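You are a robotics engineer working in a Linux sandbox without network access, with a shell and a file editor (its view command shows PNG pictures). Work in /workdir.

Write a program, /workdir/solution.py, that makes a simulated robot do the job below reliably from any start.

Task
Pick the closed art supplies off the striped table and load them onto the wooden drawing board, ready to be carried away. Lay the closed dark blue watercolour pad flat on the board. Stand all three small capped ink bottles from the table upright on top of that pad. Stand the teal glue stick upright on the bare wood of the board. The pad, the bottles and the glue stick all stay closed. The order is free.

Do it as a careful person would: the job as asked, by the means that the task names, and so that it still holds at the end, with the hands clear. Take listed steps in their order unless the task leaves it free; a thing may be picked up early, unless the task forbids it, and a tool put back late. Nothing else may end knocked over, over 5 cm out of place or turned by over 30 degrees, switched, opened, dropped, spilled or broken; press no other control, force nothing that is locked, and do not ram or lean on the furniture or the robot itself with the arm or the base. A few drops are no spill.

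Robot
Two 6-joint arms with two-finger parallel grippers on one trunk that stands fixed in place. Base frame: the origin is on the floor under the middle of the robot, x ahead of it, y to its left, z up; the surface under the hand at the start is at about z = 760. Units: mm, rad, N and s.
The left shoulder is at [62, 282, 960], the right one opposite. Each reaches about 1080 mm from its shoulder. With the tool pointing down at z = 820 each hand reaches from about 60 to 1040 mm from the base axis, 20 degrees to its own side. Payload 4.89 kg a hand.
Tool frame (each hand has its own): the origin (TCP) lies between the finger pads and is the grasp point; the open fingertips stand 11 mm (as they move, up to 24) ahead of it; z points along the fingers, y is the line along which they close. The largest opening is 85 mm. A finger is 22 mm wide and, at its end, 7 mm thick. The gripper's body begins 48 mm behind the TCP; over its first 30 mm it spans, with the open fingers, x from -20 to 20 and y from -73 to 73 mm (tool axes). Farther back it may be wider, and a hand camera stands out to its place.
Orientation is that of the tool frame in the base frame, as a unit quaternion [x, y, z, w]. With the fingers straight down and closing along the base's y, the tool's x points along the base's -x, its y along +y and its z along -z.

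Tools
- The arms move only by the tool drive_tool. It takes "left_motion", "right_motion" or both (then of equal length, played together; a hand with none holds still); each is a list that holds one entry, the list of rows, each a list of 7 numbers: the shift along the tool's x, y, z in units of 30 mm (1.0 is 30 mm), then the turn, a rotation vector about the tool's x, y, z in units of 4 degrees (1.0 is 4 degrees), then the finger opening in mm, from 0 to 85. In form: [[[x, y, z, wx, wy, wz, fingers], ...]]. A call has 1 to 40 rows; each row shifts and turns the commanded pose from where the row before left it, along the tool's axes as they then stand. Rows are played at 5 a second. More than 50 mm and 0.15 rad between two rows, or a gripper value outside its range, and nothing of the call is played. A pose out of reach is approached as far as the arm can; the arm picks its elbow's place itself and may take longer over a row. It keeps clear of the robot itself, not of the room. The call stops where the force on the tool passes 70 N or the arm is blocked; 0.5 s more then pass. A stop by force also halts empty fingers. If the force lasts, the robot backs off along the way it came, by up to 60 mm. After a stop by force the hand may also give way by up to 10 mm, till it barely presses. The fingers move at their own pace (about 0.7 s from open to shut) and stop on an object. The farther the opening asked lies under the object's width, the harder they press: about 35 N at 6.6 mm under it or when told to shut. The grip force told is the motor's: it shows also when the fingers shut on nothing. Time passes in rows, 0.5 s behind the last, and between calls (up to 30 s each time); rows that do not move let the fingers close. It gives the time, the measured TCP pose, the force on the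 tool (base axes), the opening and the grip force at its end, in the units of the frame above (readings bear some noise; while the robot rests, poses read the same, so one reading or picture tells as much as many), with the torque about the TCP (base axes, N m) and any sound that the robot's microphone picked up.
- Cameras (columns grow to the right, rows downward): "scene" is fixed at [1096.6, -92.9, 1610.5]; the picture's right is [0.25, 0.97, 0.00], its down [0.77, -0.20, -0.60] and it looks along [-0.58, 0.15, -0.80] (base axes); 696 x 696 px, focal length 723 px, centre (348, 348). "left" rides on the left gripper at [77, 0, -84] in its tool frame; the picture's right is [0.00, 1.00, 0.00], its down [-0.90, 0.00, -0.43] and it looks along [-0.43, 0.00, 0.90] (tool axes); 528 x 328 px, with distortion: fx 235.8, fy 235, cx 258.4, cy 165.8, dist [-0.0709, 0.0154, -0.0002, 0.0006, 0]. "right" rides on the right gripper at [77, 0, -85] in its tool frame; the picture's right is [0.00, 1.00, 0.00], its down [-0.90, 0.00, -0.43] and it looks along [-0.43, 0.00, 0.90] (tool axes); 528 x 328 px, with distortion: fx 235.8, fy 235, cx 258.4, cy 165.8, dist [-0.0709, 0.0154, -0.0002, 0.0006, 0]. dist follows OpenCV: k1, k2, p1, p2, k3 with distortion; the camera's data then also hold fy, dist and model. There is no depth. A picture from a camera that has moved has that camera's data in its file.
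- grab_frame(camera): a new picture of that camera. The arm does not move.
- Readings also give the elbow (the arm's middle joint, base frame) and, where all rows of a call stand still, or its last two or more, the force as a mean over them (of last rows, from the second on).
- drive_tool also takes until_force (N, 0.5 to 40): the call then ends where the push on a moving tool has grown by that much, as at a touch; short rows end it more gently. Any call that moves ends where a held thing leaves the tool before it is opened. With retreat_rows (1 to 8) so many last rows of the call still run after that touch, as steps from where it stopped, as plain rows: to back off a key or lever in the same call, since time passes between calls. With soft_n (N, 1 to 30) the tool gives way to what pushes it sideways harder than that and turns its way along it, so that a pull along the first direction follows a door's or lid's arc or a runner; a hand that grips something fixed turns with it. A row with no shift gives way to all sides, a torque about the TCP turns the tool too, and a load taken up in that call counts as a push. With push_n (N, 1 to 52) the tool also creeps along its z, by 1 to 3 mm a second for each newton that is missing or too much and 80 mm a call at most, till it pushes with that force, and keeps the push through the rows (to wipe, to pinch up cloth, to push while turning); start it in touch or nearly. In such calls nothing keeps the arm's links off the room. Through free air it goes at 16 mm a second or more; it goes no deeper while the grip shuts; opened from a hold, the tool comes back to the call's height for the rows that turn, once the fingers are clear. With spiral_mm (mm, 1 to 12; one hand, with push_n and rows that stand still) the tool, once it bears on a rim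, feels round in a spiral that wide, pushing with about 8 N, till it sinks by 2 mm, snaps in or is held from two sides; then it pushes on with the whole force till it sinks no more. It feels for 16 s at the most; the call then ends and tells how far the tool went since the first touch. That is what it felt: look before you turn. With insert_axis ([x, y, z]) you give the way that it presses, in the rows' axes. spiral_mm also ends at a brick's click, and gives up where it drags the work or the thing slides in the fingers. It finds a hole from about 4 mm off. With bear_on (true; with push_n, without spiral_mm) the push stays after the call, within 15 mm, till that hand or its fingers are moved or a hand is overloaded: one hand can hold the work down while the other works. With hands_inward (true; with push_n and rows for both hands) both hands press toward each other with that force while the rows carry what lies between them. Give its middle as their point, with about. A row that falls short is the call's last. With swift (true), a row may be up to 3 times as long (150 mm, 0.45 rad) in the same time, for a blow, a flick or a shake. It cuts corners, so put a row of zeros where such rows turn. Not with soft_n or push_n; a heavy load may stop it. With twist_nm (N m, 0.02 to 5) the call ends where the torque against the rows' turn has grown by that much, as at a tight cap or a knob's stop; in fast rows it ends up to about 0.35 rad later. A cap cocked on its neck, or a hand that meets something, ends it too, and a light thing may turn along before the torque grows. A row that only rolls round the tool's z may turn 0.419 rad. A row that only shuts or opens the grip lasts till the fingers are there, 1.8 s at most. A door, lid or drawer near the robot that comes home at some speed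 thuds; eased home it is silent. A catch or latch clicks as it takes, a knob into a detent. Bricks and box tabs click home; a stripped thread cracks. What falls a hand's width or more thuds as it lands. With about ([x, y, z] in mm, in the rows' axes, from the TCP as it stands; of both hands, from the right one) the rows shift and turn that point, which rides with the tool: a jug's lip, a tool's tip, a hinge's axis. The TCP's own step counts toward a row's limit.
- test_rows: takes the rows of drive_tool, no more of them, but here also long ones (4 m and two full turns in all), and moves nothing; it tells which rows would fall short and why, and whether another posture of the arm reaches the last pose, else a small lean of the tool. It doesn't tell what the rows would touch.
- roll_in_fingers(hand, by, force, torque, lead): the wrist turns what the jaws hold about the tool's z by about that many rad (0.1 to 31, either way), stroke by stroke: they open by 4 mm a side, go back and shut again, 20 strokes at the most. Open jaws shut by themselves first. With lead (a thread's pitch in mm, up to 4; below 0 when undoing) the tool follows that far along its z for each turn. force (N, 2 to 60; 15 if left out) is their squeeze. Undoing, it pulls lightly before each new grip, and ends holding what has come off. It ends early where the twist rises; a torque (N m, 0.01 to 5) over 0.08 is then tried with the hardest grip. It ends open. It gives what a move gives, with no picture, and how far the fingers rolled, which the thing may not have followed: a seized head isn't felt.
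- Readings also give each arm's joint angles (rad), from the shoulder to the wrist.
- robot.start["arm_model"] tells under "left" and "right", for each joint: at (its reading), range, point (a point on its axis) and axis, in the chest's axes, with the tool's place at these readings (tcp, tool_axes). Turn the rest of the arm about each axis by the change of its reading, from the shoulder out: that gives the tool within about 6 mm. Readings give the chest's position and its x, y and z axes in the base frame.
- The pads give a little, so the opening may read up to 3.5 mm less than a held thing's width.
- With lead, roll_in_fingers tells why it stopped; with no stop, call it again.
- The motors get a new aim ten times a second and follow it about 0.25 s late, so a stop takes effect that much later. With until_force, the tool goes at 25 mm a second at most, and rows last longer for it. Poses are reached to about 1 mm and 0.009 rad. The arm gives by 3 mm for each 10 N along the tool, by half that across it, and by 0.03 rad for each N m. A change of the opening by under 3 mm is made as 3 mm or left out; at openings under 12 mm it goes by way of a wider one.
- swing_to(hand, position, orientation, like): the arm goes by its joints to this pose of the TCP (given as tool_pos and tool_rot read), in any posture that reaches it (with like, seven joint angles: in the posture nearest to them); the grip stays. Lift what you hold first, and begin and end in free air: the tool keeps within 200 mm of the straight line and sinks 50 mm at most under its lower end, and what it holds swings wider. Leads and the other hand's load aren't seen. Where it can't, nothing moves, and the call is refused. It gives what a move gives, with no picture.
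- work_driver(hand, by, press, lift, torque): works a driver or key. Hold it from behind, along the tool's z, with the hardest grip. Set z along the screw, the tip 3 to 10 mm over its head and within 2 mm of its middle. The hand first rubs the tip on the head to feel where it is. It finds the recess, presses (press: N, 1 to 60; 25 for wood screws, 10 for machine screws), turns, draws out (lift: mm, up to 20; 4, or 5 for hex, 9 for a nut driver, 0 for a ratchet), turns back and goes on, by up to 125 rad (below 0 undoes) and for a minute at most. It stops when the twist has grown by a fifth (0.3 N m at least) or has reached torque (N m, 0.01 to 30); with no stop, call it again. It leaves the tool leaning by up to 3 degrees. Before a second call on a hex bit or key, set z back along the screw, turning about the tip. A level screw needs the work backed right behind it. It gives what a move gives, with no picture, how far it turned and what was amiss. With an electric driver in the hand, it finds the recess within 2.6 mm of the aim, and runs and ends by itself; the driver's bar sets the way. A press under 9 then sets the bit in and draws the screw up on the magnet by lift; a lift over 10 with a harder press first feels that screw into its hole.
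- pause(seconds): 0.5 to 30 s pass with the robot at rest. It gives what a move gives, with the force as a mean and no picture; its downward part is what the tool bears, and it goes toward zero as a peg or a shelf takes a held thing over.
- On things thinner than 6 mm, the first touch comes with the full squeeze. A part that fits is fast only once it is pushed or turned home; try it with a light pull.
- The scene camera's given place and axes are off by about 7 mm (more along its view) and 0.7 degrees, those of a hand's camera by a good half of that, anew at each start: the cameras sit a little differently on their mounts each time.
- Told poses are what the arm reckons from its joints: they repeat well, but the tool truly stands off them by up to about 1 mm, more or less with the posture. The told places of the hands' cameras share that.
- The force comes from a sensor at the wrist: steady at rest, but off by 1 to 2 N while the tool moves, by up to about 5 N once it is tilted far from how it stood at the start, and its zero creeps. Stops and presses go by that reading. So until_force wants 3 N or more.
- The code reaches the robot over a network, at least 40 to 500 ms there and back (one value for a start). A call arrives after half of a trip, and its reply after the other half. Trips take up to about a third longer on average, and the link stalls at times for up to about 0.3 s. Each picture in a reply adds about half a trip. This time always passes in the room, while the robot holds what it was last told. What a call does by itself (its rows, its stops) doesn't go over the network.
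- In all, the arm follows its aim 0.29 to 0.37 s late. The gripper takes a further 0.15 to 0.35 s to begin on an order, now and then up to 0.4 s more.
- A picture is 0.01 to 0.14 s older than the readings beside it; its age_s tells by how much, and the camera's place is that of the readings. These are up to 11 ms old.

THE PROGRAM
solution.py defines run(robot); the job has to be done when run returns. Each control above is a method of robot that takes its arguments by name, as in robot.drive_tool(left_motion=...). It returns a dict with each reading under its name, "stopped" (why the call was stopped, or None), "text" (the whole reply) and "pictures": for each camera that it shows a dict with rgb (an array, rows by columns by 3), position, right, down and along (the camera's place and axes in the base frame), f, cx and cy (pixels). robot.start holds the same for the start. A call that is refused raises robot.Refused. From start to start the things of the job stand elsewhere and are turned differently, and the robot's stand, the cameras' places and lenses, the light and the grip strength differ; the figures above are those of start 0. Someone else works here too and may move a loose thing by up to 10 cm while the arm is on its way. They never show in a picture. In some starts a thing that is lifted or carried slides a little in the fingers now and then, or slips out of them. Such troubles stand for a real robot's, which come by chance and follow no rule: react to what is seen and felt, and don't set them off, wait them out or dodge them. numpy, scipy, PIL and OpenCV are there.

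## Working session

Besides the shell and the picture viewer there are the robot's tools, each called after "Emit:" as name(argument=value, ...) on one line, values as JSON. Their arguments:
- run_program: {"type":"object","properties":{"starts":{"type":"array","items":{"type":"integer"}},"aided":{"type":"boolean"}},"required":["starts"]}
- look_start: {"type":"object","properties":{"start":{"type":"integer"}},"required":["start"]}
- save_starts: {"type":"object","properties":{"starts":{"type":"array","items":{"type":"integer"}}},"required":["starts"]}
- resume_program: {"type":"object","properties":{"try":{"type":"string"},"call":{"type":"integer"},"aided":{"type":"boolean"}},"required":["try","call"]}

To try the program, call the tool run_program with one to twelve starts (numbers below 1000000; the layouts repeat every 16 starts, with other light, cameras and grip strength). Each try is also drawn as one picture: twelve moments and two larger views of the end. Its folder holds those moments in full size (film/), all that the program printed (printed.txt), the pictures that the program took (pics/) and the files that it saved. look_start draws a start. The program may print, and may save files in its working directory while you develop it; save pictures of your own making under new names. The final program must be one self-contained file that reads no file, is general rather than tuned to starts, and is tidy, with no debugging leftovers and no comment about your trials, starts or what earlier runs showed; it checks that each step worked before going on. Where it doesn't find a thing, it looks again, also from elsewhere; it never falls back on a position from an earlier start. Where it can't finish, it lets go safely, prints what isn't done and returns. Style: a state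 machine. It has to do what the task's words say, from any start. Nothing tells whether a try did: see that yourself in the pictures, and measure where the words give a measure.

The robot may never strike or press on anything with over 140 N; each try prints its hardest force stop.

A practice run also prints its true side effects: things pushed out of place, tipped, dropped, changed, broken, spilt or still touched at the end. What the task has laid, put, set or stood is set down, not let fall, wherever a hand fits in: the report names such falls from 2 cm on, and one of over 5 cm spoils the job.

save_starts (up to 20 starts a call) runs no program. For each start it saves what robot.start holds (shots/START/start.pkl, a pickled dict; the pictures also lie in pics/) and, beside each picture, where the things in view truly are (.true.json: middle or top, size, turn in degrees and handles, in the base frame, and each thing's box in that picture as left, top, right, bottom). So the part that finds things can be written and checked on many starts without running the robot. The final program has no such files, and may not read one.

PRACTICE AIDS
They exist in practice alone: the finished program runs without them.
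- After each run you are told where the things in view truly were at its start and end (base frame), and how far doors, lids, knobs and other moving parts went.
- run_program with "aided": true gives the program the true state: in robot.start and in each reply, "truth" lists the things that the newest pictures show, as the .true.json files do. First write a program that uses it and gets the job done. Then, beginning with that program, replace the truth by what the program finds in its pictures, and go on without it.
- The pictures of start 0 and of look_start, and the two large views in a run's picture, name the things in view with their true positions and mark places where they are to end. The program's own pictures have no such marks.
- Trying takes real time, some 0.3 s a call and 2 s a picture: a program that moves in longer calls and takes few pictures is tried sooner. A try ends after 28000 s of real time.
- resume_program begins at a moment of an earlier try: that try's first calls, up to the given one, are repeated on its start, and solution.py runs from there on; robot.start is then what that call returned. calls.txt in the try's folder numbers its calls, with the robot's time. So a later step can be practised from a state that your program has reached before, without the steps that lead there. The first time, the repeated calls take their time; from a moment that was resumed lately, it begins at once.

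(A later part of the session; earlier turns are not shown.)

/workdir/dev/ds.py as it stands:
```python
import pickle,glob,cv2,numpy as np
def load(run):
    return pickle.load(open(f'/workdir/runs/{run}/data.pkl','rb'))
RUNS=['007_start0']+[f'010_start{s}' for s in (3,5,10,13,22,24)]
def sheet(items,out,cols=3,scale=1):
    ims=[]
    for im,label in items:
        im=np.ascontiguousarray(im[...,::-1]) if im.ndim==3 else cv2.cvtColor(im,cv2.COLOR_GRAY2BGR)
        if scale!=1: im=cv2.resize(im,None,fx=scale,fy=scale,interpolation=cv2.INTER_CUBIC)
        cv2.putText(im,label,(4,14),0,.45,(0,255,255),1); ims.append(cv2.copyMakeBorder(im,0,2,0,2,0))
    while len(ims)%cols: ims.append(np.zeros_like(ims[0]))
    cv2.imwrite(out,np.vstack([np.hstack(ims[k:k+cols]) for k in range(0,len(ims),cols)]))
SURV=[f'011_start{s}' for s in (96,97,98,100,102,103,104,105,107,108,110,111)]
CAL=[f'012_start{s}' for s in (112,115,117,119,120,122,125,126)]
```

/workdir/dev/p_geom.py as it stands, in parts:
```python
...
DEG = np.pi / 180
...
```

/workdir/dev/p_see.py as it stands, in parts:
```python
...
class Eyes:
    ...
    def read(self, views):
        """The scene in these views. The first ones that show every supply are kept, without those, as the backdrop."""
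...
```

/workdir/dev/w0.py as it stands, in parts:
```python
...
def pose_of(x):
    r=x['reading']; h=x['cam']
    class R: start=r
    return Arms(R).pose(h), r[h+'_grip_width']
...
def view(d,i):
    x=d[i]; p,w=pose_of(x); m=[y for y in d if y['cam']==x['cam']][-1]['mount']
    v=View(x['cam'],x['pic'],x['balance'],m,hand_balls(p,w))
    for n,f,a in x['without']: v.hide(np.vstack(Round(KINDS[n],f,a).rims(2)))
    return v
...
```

```bash
cd /workdir/runs; for s in 401 402 404 406 413; do echo == $s; grep -A7 -E 'INJECT pad' 019_start$s/log.txt | grep -E 'INJ|CARRY_PAD >|STOP|SURVEY|PLAN|slab' | cut -c1-110;  grep -E 'INJECT drop|ABORT|STOP|SOUND|L-?[0-9]+ |> LEAVE w.*gf 0|PUT_BACK' -A0 --no-group-separator 019_start$s/log.txt | sed -E 's/\(\[[^)]*\) //g' | cut -c1-170; done; sed -n '/PLAN.*L-\?[0-9]/,+6p' 019_start40[26]/log.txt | grep -E 'round|GRIP|DOWN' | tr '\n' ';' | tr -s ' '
```

```text
== 401
  INJECT pad 15 of 33
  CARRY_PAD > LEAVE_PAD gap 209.8 [0.1 0.2 0.3] [0.3 0.1 0.9]
SURVEY t=61 ([500, 64, 760], 94) ([542, 287, 760], 87) i[651, -1, 792] i[631, -302, 792] i[519, -262, 792] g[7
PLAN pad [500.  64. 763.] 94 j 72 g 14 slant 3.0 z 784.0 -> [537.8 225.1 766. ] 87
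    slab REACH_PAD blue 0.92 [0. 1.] 0.0
    slab REACH_PAD blue 0.84 [ 0.5 -2.5] 1.9
  CARRY_PAD > LAY_PAD gap 203.2 [ 0.  18.1  0.1] [  0.7 -17.5  -0.8]
    STOP LEAVE_PAD 88.8 stopped in row 4 (right hand): the held thing left the tool; the commanded pose is now the measured one
  INJECT drop ink bottle row 5 of 20 [538.  -67.6 826.4]
  CARRY > LEAVE w 53.0 gf 0.1 
SURVEY t=165 i[514, 276, 810] i[541, -72, 781]L34 i[630, -302, 792] g[783, 173, 808] [0.72 0.67L 0.66 0.12L] [0.75]
PLAN right i[541, -72, 781]L34 h/l 214 -44 -> [470. -70. 760.] 206 46 z 821
  INJECT drop glue stick row 11 of 12 [610.9 387.9 861.4]
  CARRY > LEAVE w 35.7 gf 0.0 
== 402
  INJECT pad 18 of 37
  CARRY_PAD > LEAVE_PAD gap 207.3 [-0.4 -0.5  0.1] [-0.2 -0.7 -0.4]
SURVEY t=74 ([564, 120, 760], 96) ([580, 290, 760], 0) i[699, 51, 792] i[569, -210, 792] i[678, -251, 792] g[8
PLAN pad [563.5 119.5 763. ] 96 j 72 g 14 slant 3.0 z 784.0 -> [579.5 290.  766. ] 90
    slab REACH_PAD blue 0.92 [ 1. -1.] 1.0
    slab REACH_PAD blue 0.85 [-2. -2.] 0.5
  CARRY_PAD > LAY_PAD gap 204.3 [ 1.1 17.8  0.2] [ -1.2 -18.4  -1.7]
    STOP CARRY 185.7 stopped in row 8 (left hand): the held thing left the tool; the commanded pose is now the measured one
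  INJECT drop ink bottle row 10 of 22 [581.8 -32.7 826. ]
  CARRY > LEAVE w 34.9 gf 0.1 
SURVEY t=203 i[559, -56, 781]L128 i[679, -251, 792] i[551, 343, 810] g[850, 464, 808] [0.66L 0.62 0.57] [0.75]
PLAN left i[559, -56, 781]L128 h/l 129 35 -> [500. -90. 760.] 187 -55 z 822
  ABORT REACH
SURVEY t=234 i[559, -56, 781]L128 i[678, -251, 792] i[552, 342, 810] g[850, 464, 808] [0.67L 0.62 0.56 0.09L] [0.74]
PLAN right i[559, -56, 781]L128 h/l 309 -44 -> [490. -60. 760.] 206 46 z 821
  INJECT drop glue stick row 2 of 8 [768.4 415.  859.5]
  CARRY > LEAVE w 35.3 gf 0.1 
SURVEY t=401 i[604, 292, 810] i[552, 240, 810] i[552, 342, 810] g[837, 450, 772]L28 [0.73 0.67 0.56 0.25] [0.74L]
PLAN left g[837, 450, 772]L28 h/l 209 0 -> [661.5  36.9 772.3] 50 0 z 821
SURVEY t=446 i[604, 292, 810] i[553, 239, 810] i[552, 342, 810] g[631, 0, 772]L-131 [0.73 0.66 0.56 0.21] [0.75L 0.14]
PLAN right g[631, 0, 772]L-131 h/l 229 35 -> [710. -10. 760.] 127 -55 z 823
== 404
  INJECT pad 25 of 36
  CARRY_PAD > LEAVE_PAD gap 209.4 [-0.4  0.2 -0.2] [-0.8 -0.7  0.5]
SURVEY t=65 ([616, 184, 766], 86) ([734, 280, 760], 4) i[701, 0, 792] i[572, -260, 792] i[681, -301, 792] g[95
PLAN pad [616.5 183.5 763. ] 86 j 72 g 14 slant 3.0 z 784.0 -> [648.3 272.8 766. ] 94
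    slab REACH_PAD blue 0.93 [1.  1.5] -0.2
    slab REACH_PAD blue 0.94 [12.  1.] 1.7
  CARRY_PAD > LAY_PAD gap 204.0 [-0.4 17.8 -0.5] [ -0.1 -18.5  -1.1]
  INJECT drop ink bottle row 4 of 22 [604.1 -90.3 826.2]
  CARRY > LEAVE w 52.8 gf 0.0 
SURVEY t=175 i[618, 321, 810] i[569, -105, 781]L157 i[682, -301, 792] g[958, 205, 808] [0.76 0.72L 0.69 0.15L] [0.73]
PLAN left i[569, -105, 781]L157 h/l 157 35 -> [580. -40. 760.] 195 -55 z 822
  INJECT drop glue stick row 1 of 6 [881.4 217.9 861. ]
  CARRY > LEAVE w 36.0 gf 0.0 
SURVEY t=320 i[618, 321, 810] i[627, 219, 810] i[674, 274, 810] g[993, 332, 772]L5 [0.75 0.75 0.70] [0.74L 0.04]
PLAN left g[993, 332, 772]L5 h/l 186 35 -> [661.5  36.9 772.3] 50 35 z 823
SURVEY t=361 i[627, 219, 810] i[618, 321, 810] i[674, 274, 810] g[635, 0, 772]L-131 [0.75 0.74 0.70 0.05] [0.78L 0.15]
PLAN right g[635, 0, 772]L-131 h/l 229 35 -> [700. -30. 760.] 126 -55 z 823
== 406
  INJECT pad 20 of 36
  CARRY_PAD > LEAVE_PAD gap 209.2 [-0.4  0.5  0.1] [ 0.1  0.  -0.3]
SURVEY t=63 ([500, 84, 760], 44) ([597, 284, 760], 80) i[650, 48, 792] i[629, -252, 792] i[521, -211, 792] g[8
PLAN pad [500.   83.5 763. ] 44 j 72 g 14 slant 3.0 z 784.0 -> [586.4 223.4 766. ] 80
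    slab REACH_PAD blue 0.92 [0. 2.] -0.2
    slab REACH_PAD blue 0.83 [4. 0.] 0.2
  CARRY_PAD > LAY_PAD gap 203.0 [ 3.  17.1 -0.1] [ -3.5 -16.7  -1.5]
  INJECT drop ink bottle row 7 of 18 [571.   25.1 827. ]
  CARRY > LEAVE w 53.6 gf 0.1 
SURVEY t=166 i[567, 274, 810] i[629, -251, 792] i[565, -1, 781]L45 g[868, 230, 808] [0.80 0.63 0.58L 0.09L] [0.75]
PLAN left i[565, -1, 781]L45 h/l 46 35 -> [630. -20. 760.] 213 -55 z 822
  ABORT REACH
SURVEY t=190 i[567, 274, 810] i[629, -252, 792] i[566, -1, 781]L45 g[869, 230, 808] [0.80 0.64 0.58L] [0.75]
PLAN left i[566, -1, 781]L45 h/l 226 -44 -> [630.  10. 760.] 155 46 z 821
  INJECT drop glue stick row 1 of 10 [792.1 288.6 859.4]
  CARRY > LEAVE w 35.2 gf 0.0 
SURVEY t=321 i[567, 274, 810] i[554, 173, 810] i[610, 215, 810] g[754, 281, 778]L162 [0.77 0.71 0.66] [0.79L 0.15]
PLAN left g[754, 281, 778]L162 h/l 163 35 -> [810. 340. 760.] 259 -55 z 823
== 413
  INJECT pad 40 of 47
  CARRY_PAD > LEAVE_PAD gap 207.9 [ 0.1 -0.7  0.4] [ 0.3 -0.4  0.5]
SURVEY t=65 ([555, 326, 766], 94) ([584, 442, 760], 85) i[701, 50, 792] i[571, -210, 792] i[681, -251, 792] g[
PLAN pad [555.  326.5 763. ] 94 j 72 g 14 slant 3.0 z 784.0 -> [578.9 380.2 766. ] 85
    slab REACH_PAD blue 0.92 [-0.5  1. ] 0.2
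    slab REACH_PAD blue 0.93 [-5.5  0. ] 0.5
  CARRY_PAD > LAY_PAD gap 203.3 [ 1.3 17.8  0.3] [ -1.  -18.2  -1.9]
  INJECT drop ink bottle row 12 of 24 [592.9 156.7 826.3]
  CARRY > LEAVE w 53.2 gf 0.1 
SURVEY t=168 i[681, -250, 792] i[578, 134, 781]L145 i[557, 433, 810] g[799, 195, 808] [0.68 0.65L 0.60 0.13] [0.74]
PLAN left i[578, 134, 781]L145 h/l 146 35 -> [510. 120. 760.] 161 -55 z 822
  ABORT REACH
SURVEY t=192 i[681, -251, 792] i[578, 133, 781]L145 i[557, 433, 810] g[799, 196, 808] [0.69 0.65L 0.60 0.11] [0.74]
PLAN right i[578, 133, 781]L145 h/l 326 -44 -> [510. 140. 760.] 220 46 z 821
  INJECT drop glue stick row 12 of 16 [667.  521.1 859.7]
  CARRY > LEAVE w 36.0 gf 0.0 
SURVEY t=335 i[549, 329, 810] i[608, 378, 810] i[557, 433, 810] g[693, 503, 778]L111 [0.79 0.62 0.60 0.11] [0.50L]
PLAN left g[693, 503, 778]L111 h/l 291 -35 -> [780. 510. 760.] 168 55 z 823
  ABORT REACH
SURVEY t=359 i[548, 329, 810] i[607, 378, 810] i[557, 433, 810] g[670, 559, 778]L114 [0.80 0.62 0.60 0.12] [0.59L 0.09]
PLAN left g[670, 559, 778]L114 h/l 294 -35 -> [700. 680. 760.] 213 55 z 823
 round REACH 0.50 [2. 1.]; round REACH 0.24 [1. 4.]; round REACH 0.79 [-1. -1.]; round REACH 0.81 [-2. -1.]; round REACH 0.80 [-2. 0.]; GRIP > CARRY w 24.8 gf 23.1 ; CARRY > SET_DOWN w 24.8 gf 23.4 ; SET_DOWN > LEAVE w 24.8 gf 22.7 dz 1.1; round REACH 0.85 [1. 1.]; round REACH 0.76 [1. 1.]; GRIP > CARRY w 24.4 gf 23.6 ; CARRY > SET_DOWN w 24.4 gf 23.1 ; SET_DOWN > LEAVE w 24.4 gf 23.8 dz -2.4; round REACH 0.58 [-7. -7.]; round REACH 0.64 [1. 2.]; round REACH 0.48 [0. 2.]; round REACH 0.86 [2. 0.]; round REACH 0.76 [ 5. -1.]; GRIP > CARRY w 24.8 gf 27.0 ; CARRY > SET_DOWN w 24.8 gf 27.2 ; SET_DOWN > LEAVE w 24.8 gf 26.7 dz 0.7;
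```

```bash
cd /workdir/dev; cat > w3.py <<'EOF'
exec(open('w0.py').read())
items=[]
for r in ('019_start402','019_start406','019_start413','019_start404'):
    d=load(r)
    for i,x in enumerate(d):
        p,w=pose_of(x)
        if x['tag']=='REACH' and abs(p.lean-35*DEG)<.02 and w>65:
            v=view(d,i); t=x['known']['red ink bottle']; print(r,i,t['centre'],t.get('tilt'),t.get('yaw'),p.pos)
            items+=[(x['pic']['rgb'],f'{r} {i}')]
sheet(items[:8],'/tmp/a.png',cols=3,scale=0.9)
EOF
python w3.py; grep -A2 'PLAN.* i.*L' ../runs/019_start4{02,04,06,13}/log.txt | cut -c17-100
```

```text
019_start402 47 [562.0, -58.0, 781.0] 90 -142.0 [542.3 -36.3 857.7]
019_start402 48 [562.0, -58.0, 781.0] 90 -142.0 [557.8 -52.8 786. ]
019_start406 47 [563.0, -3.0, 781.0] 90 -39.0 [582.6  17.3 857.2]
019_start413 47 [580.0, 133.0, 781.0] 90 -127.0 [557.2 147.3 858.1]
019_start413 48 [580.0, 133.0, 781.0] 90 -127.0 [576.2 135.  786.2]
019_start404 47 [570.0, -105.0, 781.0] 90 -110.0 [546.5 -95.6 857.3]
019_start404 48 [570.0, -105.0, 781.0] 90 -110.0 [ 566.6 -103.4  785.8]
t402/log.txt:PLAN left i[559, -56, 781]L128 h/l 129 35 -> [500. -90. 760.] 187 -55 z
t402/log.txt-    round REACH 0.50 [2. 1.]
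t402/log.txt-    round REACH 0.24 [1. 4.]

t402/log.txt:PLAN right i[559, -56, 781]L128 h/l 309 -44 -> [490. -60. 760.] 206 46 
t402/log.txt-    round REACH 0.79 [-1. -1.]
t402/log.txt-    round REACH 0.64 [0. 1.]

t404/log.txt:PLAN left i[569, -105, 781]L157 h/l 157 35 -> [580. -40. 760.] 195 -55 
t404/log.txt-    round REACH 0.61 [1. 0.]
t404/log.txt-    round REACH 0.43 [4. 0.]

t406/log.txt:PLAN left i[565, -1, 781]L45 h/l 46 35 -> [630. -20. 760.] 213 -55 z 82
t406/log.txt-    round REACH 0.58 [-7. -7.]
t406/log.txt-  ABORT REACH

t406/log.txt:PLAN left i[566, -1, 781]L45 h/l 226 -44 -> [630.  10. 760.] 155 46 z 8
t406/log.txt-    round REACH 0.64 [1. 2.]
t406/log.txt-    round REACH 0.48 [0. 2.]

t413/log.txt:PLAN left i[578, 134, 781]L145 h/l 146 35 -> [510. 120. 760.] 161 -55 z
t413/log.txt-    round REACH 0.63 [ 4. -2.]
t413/log.txt-    round REACH 0.15 [0. 0.]

t413/log.txt:PLAN right i[578, 133, 781]L145 h/l 326 -44 -> [510. 140. 760.] 220 46 
t413/log.txt-    round REACH 0.70 [-1.  0.]
t413/log.txt-    round REACH 0.58 [-3.  0.]
```

View /tmp/a.png

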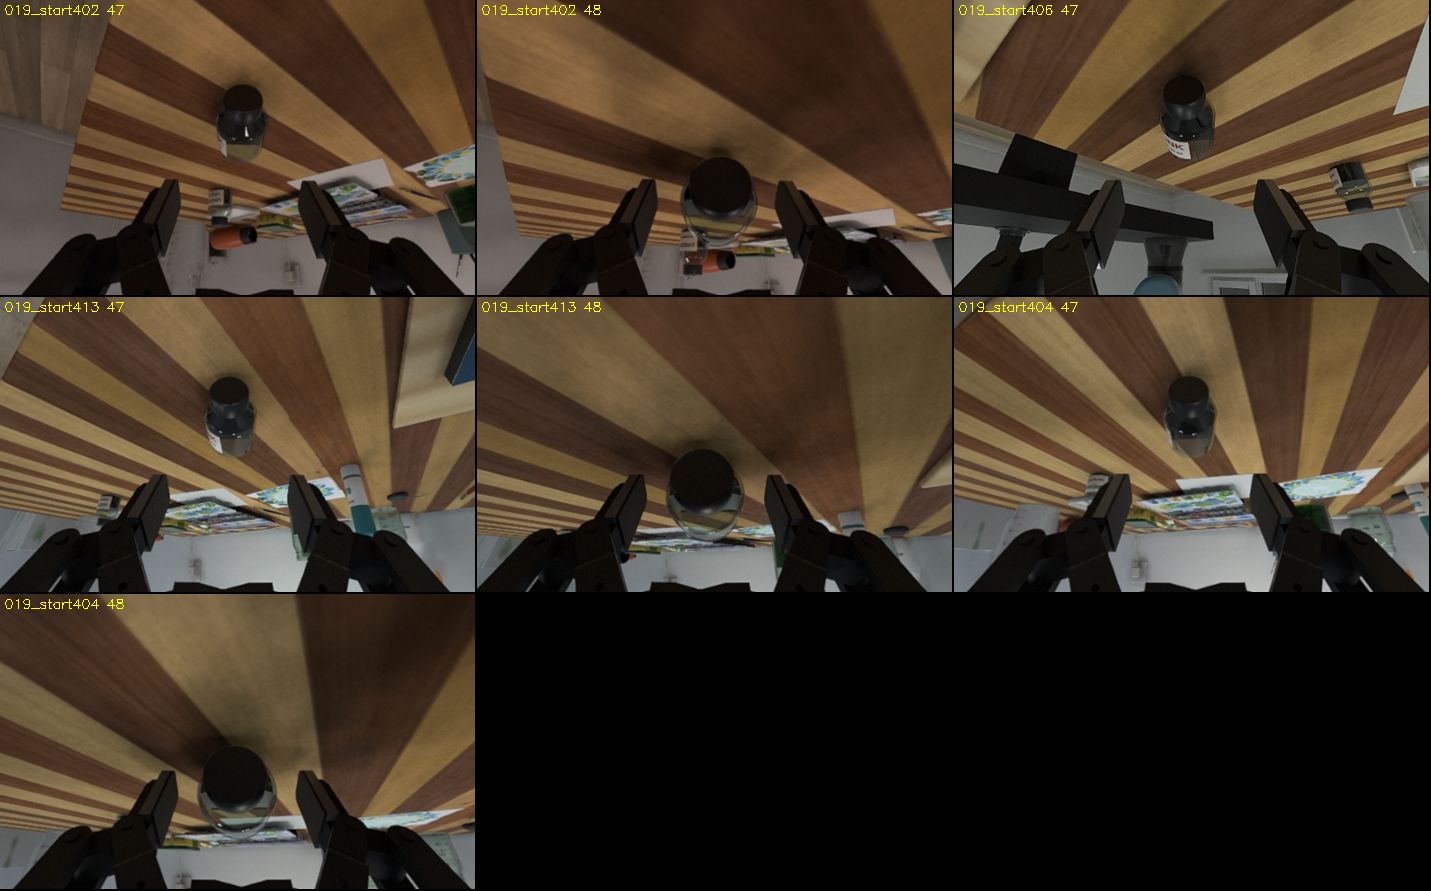

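```bash
cd /workdir/dev; ls; cat build.sh; wc -l p_*.py; cat p_geom.py
```

```text
build.sh
d0.py
d1.py
ds.py
e1.py
e2.py
e3.py
e4.py
e5.py
handgrid.py
lib0.py
mont.py
old_plan.py
p_dbg.py
p_geom.py
p_inj.py
p_job.py
p_plan.py
p_see.py
s1.py
s2.py
s3.py
t_plan.py
t_plan2.py
v0.py
v1.py
v2.py
v3.py
v4.py
v5.py
v6.py
w0.py
w1.py
w2.py
w3.py
#!/bin/bash
cd /workdir/dev; cat p_geom.py p_see.py p_plan.py p_job.py "$@" > ../solution.py; python -m py_compile ../solution.py && wc -l ../solution.py
   74 p_dbg.py
  367 p_geom.py
   32 p_inj.py
  196 p_job.py
  281 p_plan.py
  351 p_see.py
 1301 total
"""Loads a watercolour pad, three ink bottles and a glue stick onto a drawing board.

Lengths are in mm, angles in rad, forces in N, all in the robot's base frame.
"""
from collections import Counter
from dataclasses import dataclass, field, replace
from enum import Enum, auto
from itertools import islice, product

import cv2
import numpy as np
from scipy.optimize import least_squares
from scipy.spatial.transform import Rotation

UP = np.array([0.0, 0.0, 1.0])
DEG = np.pi / 180
HANDS = ("left", "right")
SIDE = {"left": 1, "right": -1}
OTHER = {"left": "right", "right": "left"}
TABLE_Z = 760.0
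WIDE_OPEN = 85.0


def unit(angle):
    return np.array([np.cos(angle), np.sin(angle), 0.0])


def flat(point, z=0.0):
    return np.array([point[0], point[1], z], float)


def apart(a, b):
    return float(np.hypot(a[0] - b[0], a[1] - b[1]))


def wrap(angle, period=2 * np.pi):
    return (angle + period / 2) % period - period / 2


RIM = np.array([unit(k * np.pi / 10)[:2] for k in range(20)])


def circle(centre, axis, radius):
    side = np.array([axis[2], 0.0, -axis[0]]) if abs(axis[1]) < 0.8 else np.array([0.0, axis[2], -axis[1]])
    side /= np.linalg.norm(side)
    return centre + radius * RIM @ np.array([side, np.cross(axis, side)])


# ---------------------------------------------------------------- things

@dataclass(eq=False)
class Slab:
    """A flat box; `centre` is the middle of its underside, `yaw` the way of its length."""
    centre: np.ndarray
    yaw: float
    size: tuple

    @property
    def top(self):
        return self.centre[2] + self.size[2]

    def point(self, along, across):
        return flat(self.centre, self.top) + along * unit(self.yaw) + across * unit(self.yaw + np.pi / 2)

    def corners(self):
        return np.array([self.point(a * self.size[0] / 2, b * self.size[1] / 2)
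                         for a, b in ((1, 1), (-1, 1), (-1, -1), (1, -1))])

    def inset(self, points):
        """How far points lie inside the outline, seen from above; negative outside."""
        d = np.asarray(points) - self.centre
        return np.minimum(self.size[0] / 2 - np.abs(d @ unit(self.yaw)),
                          self.size[1] / 2 - np.abs(d @ unit(self.yaw + np.pi / 2)))

    def distance(self, points):
        return np.maximum(-self.inset(points), points[..., 2] - self.top)


@dataclass(frozen=True)
class Kind:
    """A turned shape as a stack of (bottom, top, radius, colour) parts, and the height at which it is gripped."""
    name: str
    parts: tuple
    grip_height: float = 0.0

    @property
    def radius(self):
        return max(part[2] for part in self.parts)

    @property
    def height(self):
        return self.parts[-1][1]


@dataclass(eq=False)
class Round:
    """A bottle, stick or jar; `axis` runs from the middle of its foot to its cap."""
    kind: Kind
    foot: np.ndarray
    axis: np.ndarray = field(default_factory=UP.copy)

    @property
    def upright(self):
        return self.axis[2] > 0.95

    @property
    def centre(self):
        return self.foot + self.axis * self.kind.height / 2

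    @property
    def yaw(self):
        return np.arctan2(self.axis[1], self.axis[0])

    @property
    def floor(self):
        return self.foot[2] - self.kind.radius * (not self.upright)

    def balls(self):
        """The thing as balls (x, y, z, radius) along its axis."""
        heights = np.linspace(0.5 * self.kind.radius, self.kind.height - 0.7 * self.kind.radius, 5)
        return np.column_stack([self.foot + heights[:, None] * self.axis, np.full(5, self.kind.radius)])

    def rims(self, grow=0.0):
        """Points on the two rims of each part."""
        return np.array([np.vstack([circle(self.foot + self.axis * height, self.axis, radius + grow)
                                    for height in (bottom - grow, top + grow)])
                         for bottom, top, radius, _ in self.kind.parts])

    def distance(self, points):
        d = points - self.centre
        along = d @ self.axis
        radial = np.linalg.norm(d - along[..., None] * self.axis, axis=-1)
        nearest = np.inf
        for bottom, top, radius, _ in self.kind.parts:
            out, over = radial - radius, np.abs(along + (self.kind.height - top - bottom) / 2) - (top - bottom) / 2
            nearest = np.minimum(nearest, np.hypot(np.maximum(out, 0), np.maximum(over, 0))
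                                 + np.minimum(np.maximum(out, over), 0))
        return nearest


PAD_SIZE = (180.0, 132.0, 12.5)
BOARD_SIZE = (360.0, 270.0, 6.0)
BOTTLE = Kind("ink bottle", ((0, 42, 21, "object"), (42, 63, 14, "black")), 30)
GLUE = Kind("glue stick", ((0, 59, 12.3, "white"), (59, 97, 12.3, "teal")), 64)
JAR = Kind("rinsing jar", ((0, 122, 58, "green"),))
WANTED = {BOTTLE: 3, GLUE: 1}


@dataclass
class Scene:
    board: Slab = None
    pad: Slab = None
    supplies: list = field(default_factory=list)
    jars: list = field(default_factory=list)
    bare_table: list = field(default_factory=list)

    def slabs(self):
        return [slab for slab in (self.pad, self.board) if slab]

    def floor_at(self, point):
        return max([slab.top for slab in self.slabs() if slab.inset(point) > 0], default=TABLE_Z)

    def obstacles(self, but=None):
        return [thing for thing in self.supplies + self.jars if thing is not but]

    def pad_is_laid(self):
        return bool(self.pad and self.board) and self.board.inset(self.pad.corners()).min() > 6

    def is_placed(self, thing):
        margin = thing.kind.radius + 3
        if not (thing.upright and self.pad and self.board):
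            return False
        if thing.kind is BOTTLE:
            return self.pad.inset(thing.foot) > margin
        return self.board.inset(thing.foot) > margin and self.pad.inset(thing.foot) < -margin

    def all_found(self):
        return len(self.slabs()) == 2 and len(self.supplies) == sum(WANTED.values())

    def undone(self):
        left = Counter(WANTED) - Counter(thing.kind for thing in self.supplies if self.is_placed(thing))
        return (["the pad is not on the board"] * (not self.pad_is_laid())
                + [f"{count} x {kind.name} not standing in place" for kind, count in left.items()])


# ---------------------------------------------------------------- the arms' geometry

@dataclass
class Pose:
    """A tool pose with level jaws: the camera is on the `heading` side, and the hand tips to it by `lean`."""
    pos: np.ndarray
    heading: float = np.pi
    lean: float = 0.0

    @property
    def axes(self):
        out, c, s = unit(self.heading), np.cos(self.lean), np.sin(self.lean)
        x, z = c * out - s * UP, -s * out - c * UP
        return np.column_stack([x, unit(self.heading - np.pi / 2), z])

    def shifted(self, by):
        return replace(self, pos=self.pos + by)

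    def at_height(self, z):
        return replace(self, pos=flat(self.pos, z))

    def toward(self, other, share):
        return Pose(self.pos + share * (other.pos - self.pos), self.heading + share * (other.heading - self.heading),
                    self.lean + share * (other.lean - self.lean))


UPPER_ARM, FOREARM, WRIST_OFFSET, WRIST_LINK, TOOL_LENGTH = 425.0, 392.0, 134.0, 100.0, 242.0


def shoulder(hand):
    return np.array([60.0, 420.0 * SIDE[hand], 960.0])


def bearing(hand, point):
    """The way in which the arm's plane points when its wrist is over this point."""
    d = point - shoulder(hand)
    return np.arctan2(d[1], d[0]) + SIDE[hand] * np.arcsin(min(1.0, WRIST_OFFSET / np.hypot(d[0], d[1])))


def arm_balls(hand, pose):
    """The arm's links as balls (x, y, z, radius), or None where the pose is out of reach."""
    base, z = shoulder(hand), pose.axes[:, 2]
    wrist = pose.pos - TOOL_LENGTH * z
    plane = bearing(hand, wrist)
    ahead, left = unit(plane), unit(plane + np.pi / 2)
    link = np.cross(z, left)
    link /= np.linalg.norm(link)
    knuckle = wrist - WRIST_LINK * link
    out, rise = (knuckle - base) @ ahead, knuckle[2] - base[2]
    span = np.hypot(out, rise)
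    if not 170 < span < UPPER_ARM + FOREARM - 12 or out < 60 or not 14 * DEG < pose.heading - plane < 346 * DEG:
        return None
    lift = np.arctan2(rise, out) + np.arccos((UPPER_ARM ** 2 + span ** 2 - FOREARM ** 2) / (2 * UPPER_ARM * span))
    elbow = base + UPPER_ARM * (np.cos(lift) * ahead + np.sin(lift) * UP)
    inward = -SIDE[hand] * left * WRIST_OFFSET
    links = ((base + inward, elbow + inward, 60, 7), (elbow, knuckle - inward, 48, 8),
             (knuckle - 1.15 * inward, knuckle, 48, 4), (knuckle - 20 * link, wrist, 46, 3),
             (wrist - 20 * z, wrist + 130 * z, 42, 5))
    return np.vstack([np.column_stack([np.linspace(a, b, n), np.full(n, r)]) for a, b, r, n in links])


def tip_reach(opening):
    """How far the fingertips stand ahead of the TCP."""
    return 11 + 13 * (1 - (opening / WIDE_OPEN) ** 2.5)


def hand_balls(pose, opening):
    """Fingers, knuckles, palm and camera as balls (x, y, z, radius)."""
    half, tip = opening / 2, tip_reach(opening)
    balls = [(x, s * (half + 4), z, 4) for s in (-1, 1) for x in (-7, 0, 7) for z in (tip - 4, tip - 12, tip - 22)]
    balls += [(x, s * (half + 9), tip - 34, 9) for s in (-1, 1) for x in (-5, 5)]
    balls += [(x, s * (half + 15), tip - 48, 12) for s in (-1, 1) for x in (-7, 7)]
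    balls += [(x, s * y, z, 12) for s in (-1, 1) for x in (-8, 8) for y, z in ((61, -60), (61, -80), (40, -62))]
    balls += [(0, y, -68, 20) for y in (-20, 0, 20)]
    balls += [(83, y, -95, 20) for y in (-5, 5)] + [(55, 0, -110, 10), (-40, 0, -88, 22)]
    balls = np.array(balls, float)
    return np.column_stack([pose.pos + balls[:, :3] @ pose.axes.T, balls[:, 3]])


def clearance(balls, things):
    return min([float(np.min(t.distance(balls[:, :3]) - balls[:, 3])) for t in things], default=np.inf)


def gap_between(a, b):
    return float(np.min(np.linalg.norm(a[:, None, :3] - b[None, :, :3], axis=-1) - a[:, None, 3] - b[None, :, 3]))


def pose_clearance(hand, pose, opening, things):
    """The room that hand and arm leave around the things; minus infinity where the pose can't be taken."""
    arm = arm_balls(hand, pose)
    if arm is None or np.min(arm[:, 2] - arm[:, 3]) < TABLE_Z + 45:
        return -np.inf
    return clearance(np.vstack([arm, hand_balls(pose, opening)]), things)


def steps_between(a, b, step, turn=0.13):
    count = max(np.linalg.norm(b.pos - a.pos) / step, (abs(b.heading - a.heading) + abs(b.lean - a.lean)) / turn)
    return max(1, int(np.ceil(count)))


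def polyline(poses, step, turn=0.13):
    """Poses at most one step apart that lead through the given ones, the first left out."""
    path = []
    for a, b in zip(poses, poses[1:]):
        count = steps_between(a, b, step, turn)
        path += [a.toward(b, (i + 1) / count) for i in range(count)]
    return path


# ---------------------------------------------------------------- moving

class Arms:
    """Plays paths of poses as drive_tool rows, and keeps the newest readings and the commanded frames."""

    def __init__(self, robot):
        self.robot = robot
        self.reading = robot.start
        self.opening = dict.fromkeys(HANDS, WIDE_OPEN)
        self.aim = {hand: self.frame(hand) for hand in HANDS}

    def frame(self, hand):
        return (np.array(self.reading[hand + "_tool_pos"], float),
                Rotation.from_quat(self.reading[hand + "_tool_rot"]).as_matrix())

    def pose(self, hand):
        pos, axes = self.frame(hand)[0], self.aim[hand][1]
        plane = bearing(hand, pos - TOOL_LENGTH * axes[:, 2])
        heading = plane + (np.arctan2(axes[1, 1], axes[0, 1]) + np.pi / 2 - plane) % (2 * np.pi)
        return Pose(pos, heading, float(np.arctan2(-axes[:, 2] @ unit(heading), -axes[2, 2])))

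    def width(self, hand):
        return self.reading[hand + "_grip_width"]

    def force(self, hand):
        return np.array(self.reading[hand + "_force"], float)

    def rows(self, hand, path):
        pos, axes = self.aim[hand]
        rows = []
        for pose in path:
            shift = axes.T @ (pose.pos - pos) / 30
            turn = Rotation.from_matrix(axes.T @ pose.axes).as_rotvec() / (4 * DEG)
            rows.append([*map(float, shift), *map(float, turn), float(self.opening[hand])])
            pos, axes = pose.pos, pose.axes
        self.aim[hand] = pos, axes
        return rows

    def settle_aim(self, hand):
        """With no load on the hand, the commanded pose is the measured one."""
        pos, axes = self.frame(hand)
        astray = Rotation.from_matrix(axes.T @ self.aim[hand][1]).magnitude() > 0.02
        self.aim[hand] = pos, axes if astray else self.aim[hand][1]

    def play(self, paths, pressing=False, **options):
        """Plays the hands' paths together. Returns why the move was stopped, or None."""
        count = max(map(len, paths.values()))
        paths = {hand: path + path[-1:] * (count - len(path)) for hand, path in paths.items()}
        stopped = None
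        for first in range(0, count, 40):
            motions = {hand + "_motion": [self.rows(hand, path[first:first + 40])] for hand, path in paths.items()}
            self.reading = self.robot.drive_tool(**motions, **options)
            stopped = self.reading["stopped"]
            if stopped or not pressing:
                for hand in paths:
                    self.settle_aim(hand)
            if stopped:
                break
        return stopped

    def move(self, hand, *poses, step=40, **options):
        return self.play({hand: polyline([self.pose(hand), *poses], step)}, **options)

    def move_both(self, poses, step=40, **options):
        starts = {hand: replace(self.pose(hand), pos=self.aim[hand][0]) for hand in HANDS}
        count = max(steps_between(starts[hand], poses[hand], step) for hand in HANDS)
        return self.play({hand: [starts[hand].toward(poses[hand], (i + 1) / count) for i in range(count)]
                          for hand in HANDS}, **options)

    def set_jaws(self, hand, opening):
        self.opening[hand] = opening
        self.reading = self.robot.drive_tool(**{hand + "_motion": [[[0.0] * 6 + [float(opening)]] * 2]})
        return self.width(hand)
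```

```bash
cd /workdir/dev; cat p_job.py
```

```text
# ---------------------------------------------------------------- the job

PARKED = {hand: Pose(np.array([450.0, 600.0 * SIDE[hand], 1100.0])) for hand in HANDS}
PAD_BITE = -6.0
MOST_MOVES, MOST_LOOKS = 24, 3


class State(Enum):
    CALIBRATE = auto()
    SURVEY = auto()
    DECIDE = auto()
    REACH_PAD = auto()
    GRIP_PAD = auto()
    CARRY_PAD = auto()
    LAY_PAD = auto()
    LEAVE_PAD = auto()
    REACH = auto()
    GRIP = auto()
    CARRY = auto()
    PUT_BACK = auto()
    SET_DOWN = auto()
    LEAVE = auto()
    DONE = auto()
    GIVEN_UP = auto()


class Job:
    """The state machine. Each state is the method of its name, and returns the next state.

    Every move, whether it worked or not, ends in a new survey, and only a survey decides what is done.
    """

    def __init__(self, robot):
        self.arms = Arms(robot)
        self.eyes = Eyes(robot, self.arms)
        self.scene = Scene()
        self.plan = None
        self.misses = []
        self.moves = self.idle_looks = 0

    def step(self, state):
        return getattr(self, state.name.lower())()

    def calibrate(self):
        views = self.eyes.look_from(STATIONS + SIDE_STATIONS)
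        self.eyes.calibrate(views)
        self.scene = self.eyes.read(views)
        return State.DECIDE

    def survey(self):
        self.arms.opening = dict.fromkeys(HANDS, WIDE_OPEN)
        views = self.eyes.look_from(STATIONS)
        self.scene = self.eyes.read(views)
        if self.idle_looks or not self.scene.all_found():
            self.scene = self.eyes.read(views + self.eyes.look_from(SIDE_STATIONS))
        return State.DECIDE

    def decide(self):
        if not self.scene.undone():
            return State.DONE
        if self.moves >= MOST_MOVES or self.idle_looks >= MOST_LOOKS:
            return State.GIVEN_UP
        self.plan = self.scene.pad and self.scene.board and next(filter(None, next_moves(self.scene, self.misses)), None)
        if not self.plan:
            self.idle_looks += 1
            return State.SURVEY
        self.moves, self.idle_looks = self.moves + 1, 0
        return State.REACH_PAD if isinstance(self.plan, PadMove) else State.REACH

    # -- the pad, pressed between both hands

    def pad_is_in_place(self):
        pad = self.scene.pad
        seen, fit = fit_slab([self.eyes.look(hand, without=self.scene.supplies) for hand in HANDS], "blue", pad)
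        return fit > 0.7 and apart(seen.centre, pad.centre) < 18 and abs(seen.yaw - pad.yaw) < 6 * DEG

    def pad_is_held(self):
        line = self.arms.pose("left").pos - self.arms.pose("right").pos
        push = (self.arms.force("left") - self.arms.force("right")) @ line / np.linalg.norm(line) / 2
        return 7 < push < 45

    def reach_pad(self):
        arms, gap = self.arms, self.plan.gap
        arms.opening = dict.fromkeys(HANDS, self.plan.start.jaws)
        high = self.plan.start.hands(gap + 20, 190)
        spread = {hand: high[hand].shifted(130 * SIDE[hand] * unit(np.pi / 2) + 40 * UP) for hand in HANDS}
        if any(arms.move_both(poses) for poses in (spread, high, self.plan.start.hands(gap, 100))):
            return State.LEAVE_PAD
        if not self.pad_is_in_place() or arms.move_both(self.plan.start.hands(gap), step=5, until_force=5):
            return State.LEAVE_PAD
        return State.GRIP_PAD if self.pad_is_in_place() else State.LEAVE_PAD

    def grip_pad(self):
        stopped = self.arms.move_both(self.plan.start.hands(PAD_BITE), step=2.5, pressing=True, until_force=40)
        return State.LEAVE_PAD if stopped or not self.pad_is_held() else State.CARRY_PAD

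    def carry_pad(self):
        way = [hold.hands(PAD_BITE) for hold in self.plan.way]
        if self.arms.move_both(way[0], step=6, pressing=True) or not self.pad_is_held():
            return State.LEAVE_PAD
        stopped = self.arms.play({hand: [poses[hand] for poses in way] for hand in HANDS}, pressing=True)
        return State.LEAVE_PAD if stopped or not self.pad_is_held() else State.LAY_PAD

    def lay_pad(self):
        if not self.arms.move_both(self.plan.end.hands(PAD_BITE, 6), step=6, pressing=True):
            self.arms.move_both(self.plan.end.hands(PAD_BITE, -1), step=2, pressing=True)
        return State.LEAVE_PAD

    def leave_pad(self):
        arms = self.arms
        poses = {hand: arms.pose(hand) for hand in HANDS}
        slack = max(0, PAD_SIZE[0] + 25 + 2 * self.plan.gap - apart(*(pose.pos for pose in poses.values()))) / 2
        poses = {hand: pose.shifted(slack * unit(pose.heading)) for hand, pose in poses.items()}
        arms.move_both(poses, step=3)
        poses = {hand: pose.at_height(TRAVEL_Z) for hand, pose in poses.items()}
        arms.move_both(poses, step=25)
        arms.move_both({hand: pose.shifted(130 * SIDE[hand] * unit(np.pi / 2) + 40 * UP) for hand, pose in poses.items()})
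        return State.SURVEY

    # -- a bottle or the glue stick, in one hand

    def thing_is_in_place(self):
        thing = self.plan.thing
        seen, fit = fit_round([self.eyes.look(self.plan.hand, without=self.scene.obstacles(but=thing))], thing, thing.floor)
        return fit > CLOSE_FIT and apart(seen.centre, thing.centre) < 8

    def goal_is_in_place(self):
        """Whether the pad or the board that the thing is to stand on is still under it."""
        plan = self.plan
        spot = plan.held(plan.release).foot
        held = plan.held(self.arms.pose(plan.hand))
        for slab, colour in ((self.scene.pad, "blue"), (self.scene.board, "board")):
            if slab.inset(spot) > 0:
                view = self.eyes.look(plan.hand, without=self.scene.obstacles(but=plan.thing) + [held])
                seen, fit = fit_slab([view], colour, slab)
                return fit > 0.6 and seen.inset(spot) > held.kind.radius + 4
        return True

    def is_held(self):
        return abs(self.arms.width(self.plan.hand) - 2 * self.plan.thing.kind.radius) < 5

    def miss(self):
        """Notes the grip as one not to try again."""
        self.misses.append(self.plan.grip)
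        return State.LEAVE

    def reach(self):
        arms, hand, idle = self.arms, self.plan.hand, OTHER[self.plan.hand]
        arms.opening[hand] = jaws_for(self.plan.thing.kind)
        hover = approach(self.plan.grip)
        if arms.play({hand: polyline([arms.pose(hand), hover.at_height(TRAVEL_Z), hover], 35),
                      idle: polyline([arms.pose(idle), PARKED[idle]], 45)}) or not self.thing_is_in_place():
            return self.miss()
        arms.move(hand, self.plan.grip, step=5, until_force=5)
        arrived = np.linalg.norm(arms.pose(hand).pos - self.plan.grip.pos) < 7
        return State.GRIP if arrived and self.thing_is_in_place() else self.miss()

    def grip(self):
        self.arms.set_jaws(self.plan.hand, 2 * self.plan.thing.kind.radius - 7)
        return State.CARRY if self.is_held() else self.miss()

    def carry(self):
        hand, way = self.plan.hand, self.plan.way
        stopped = self.arms.move(hand, way[0], step=12) or self.arms.move(hand, *way[1:], step=25)
        if not self.is_held():
            return State.LEAVE
        return State.PUT_BACK if stopped or not self.goal_is_in_place() else State.SET_DOWN

    def put_back(self):
        plan, here = self.plan, self.arms.pose(self.plan.hand)
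        passed = plan.way[:1 + (apart(here.pos, plan.way[0].pos) > apart(plan.way[1].pos, plan.way[0].pos))]
        self.arms.move(plan.hand, *passed[::-1], step=25)
        plan.release = plan.grip
        return State.SET_DOWN if self.is_held() else State.LEAVE

    def set_down(self):
        self.arms.move(self.plan.hand, self.arms.pose(self.plan.hand).at_height(self.plan.release.pos[2] - 15),
                       step=2.5, until_force=4)
        return State.LEAVE

    def leave(self):
        arms, hand = self.arms, self.plan.hand
        arms.set_jaws(hand, max(arms.opening[hand], jaws_for(self.plan.thing.kind) - 8))
        clear = approach(arms.pose(hand))
        arms.move(hand, clear, step=15)
        arms.move(hand, clear.at_height(max(TRAVEL_Z, clear.pos[2])))
        return State.SURVEY


def run(robot):
    job, state = Job(robot), State.CALIBRATE
    while state not in (State.DONE, State.GIVEN_UP):
        state = job.step(state)
    print("Done." if state is State.DONE else "Not done: " + "; ".join(job.scene.undone()))
```

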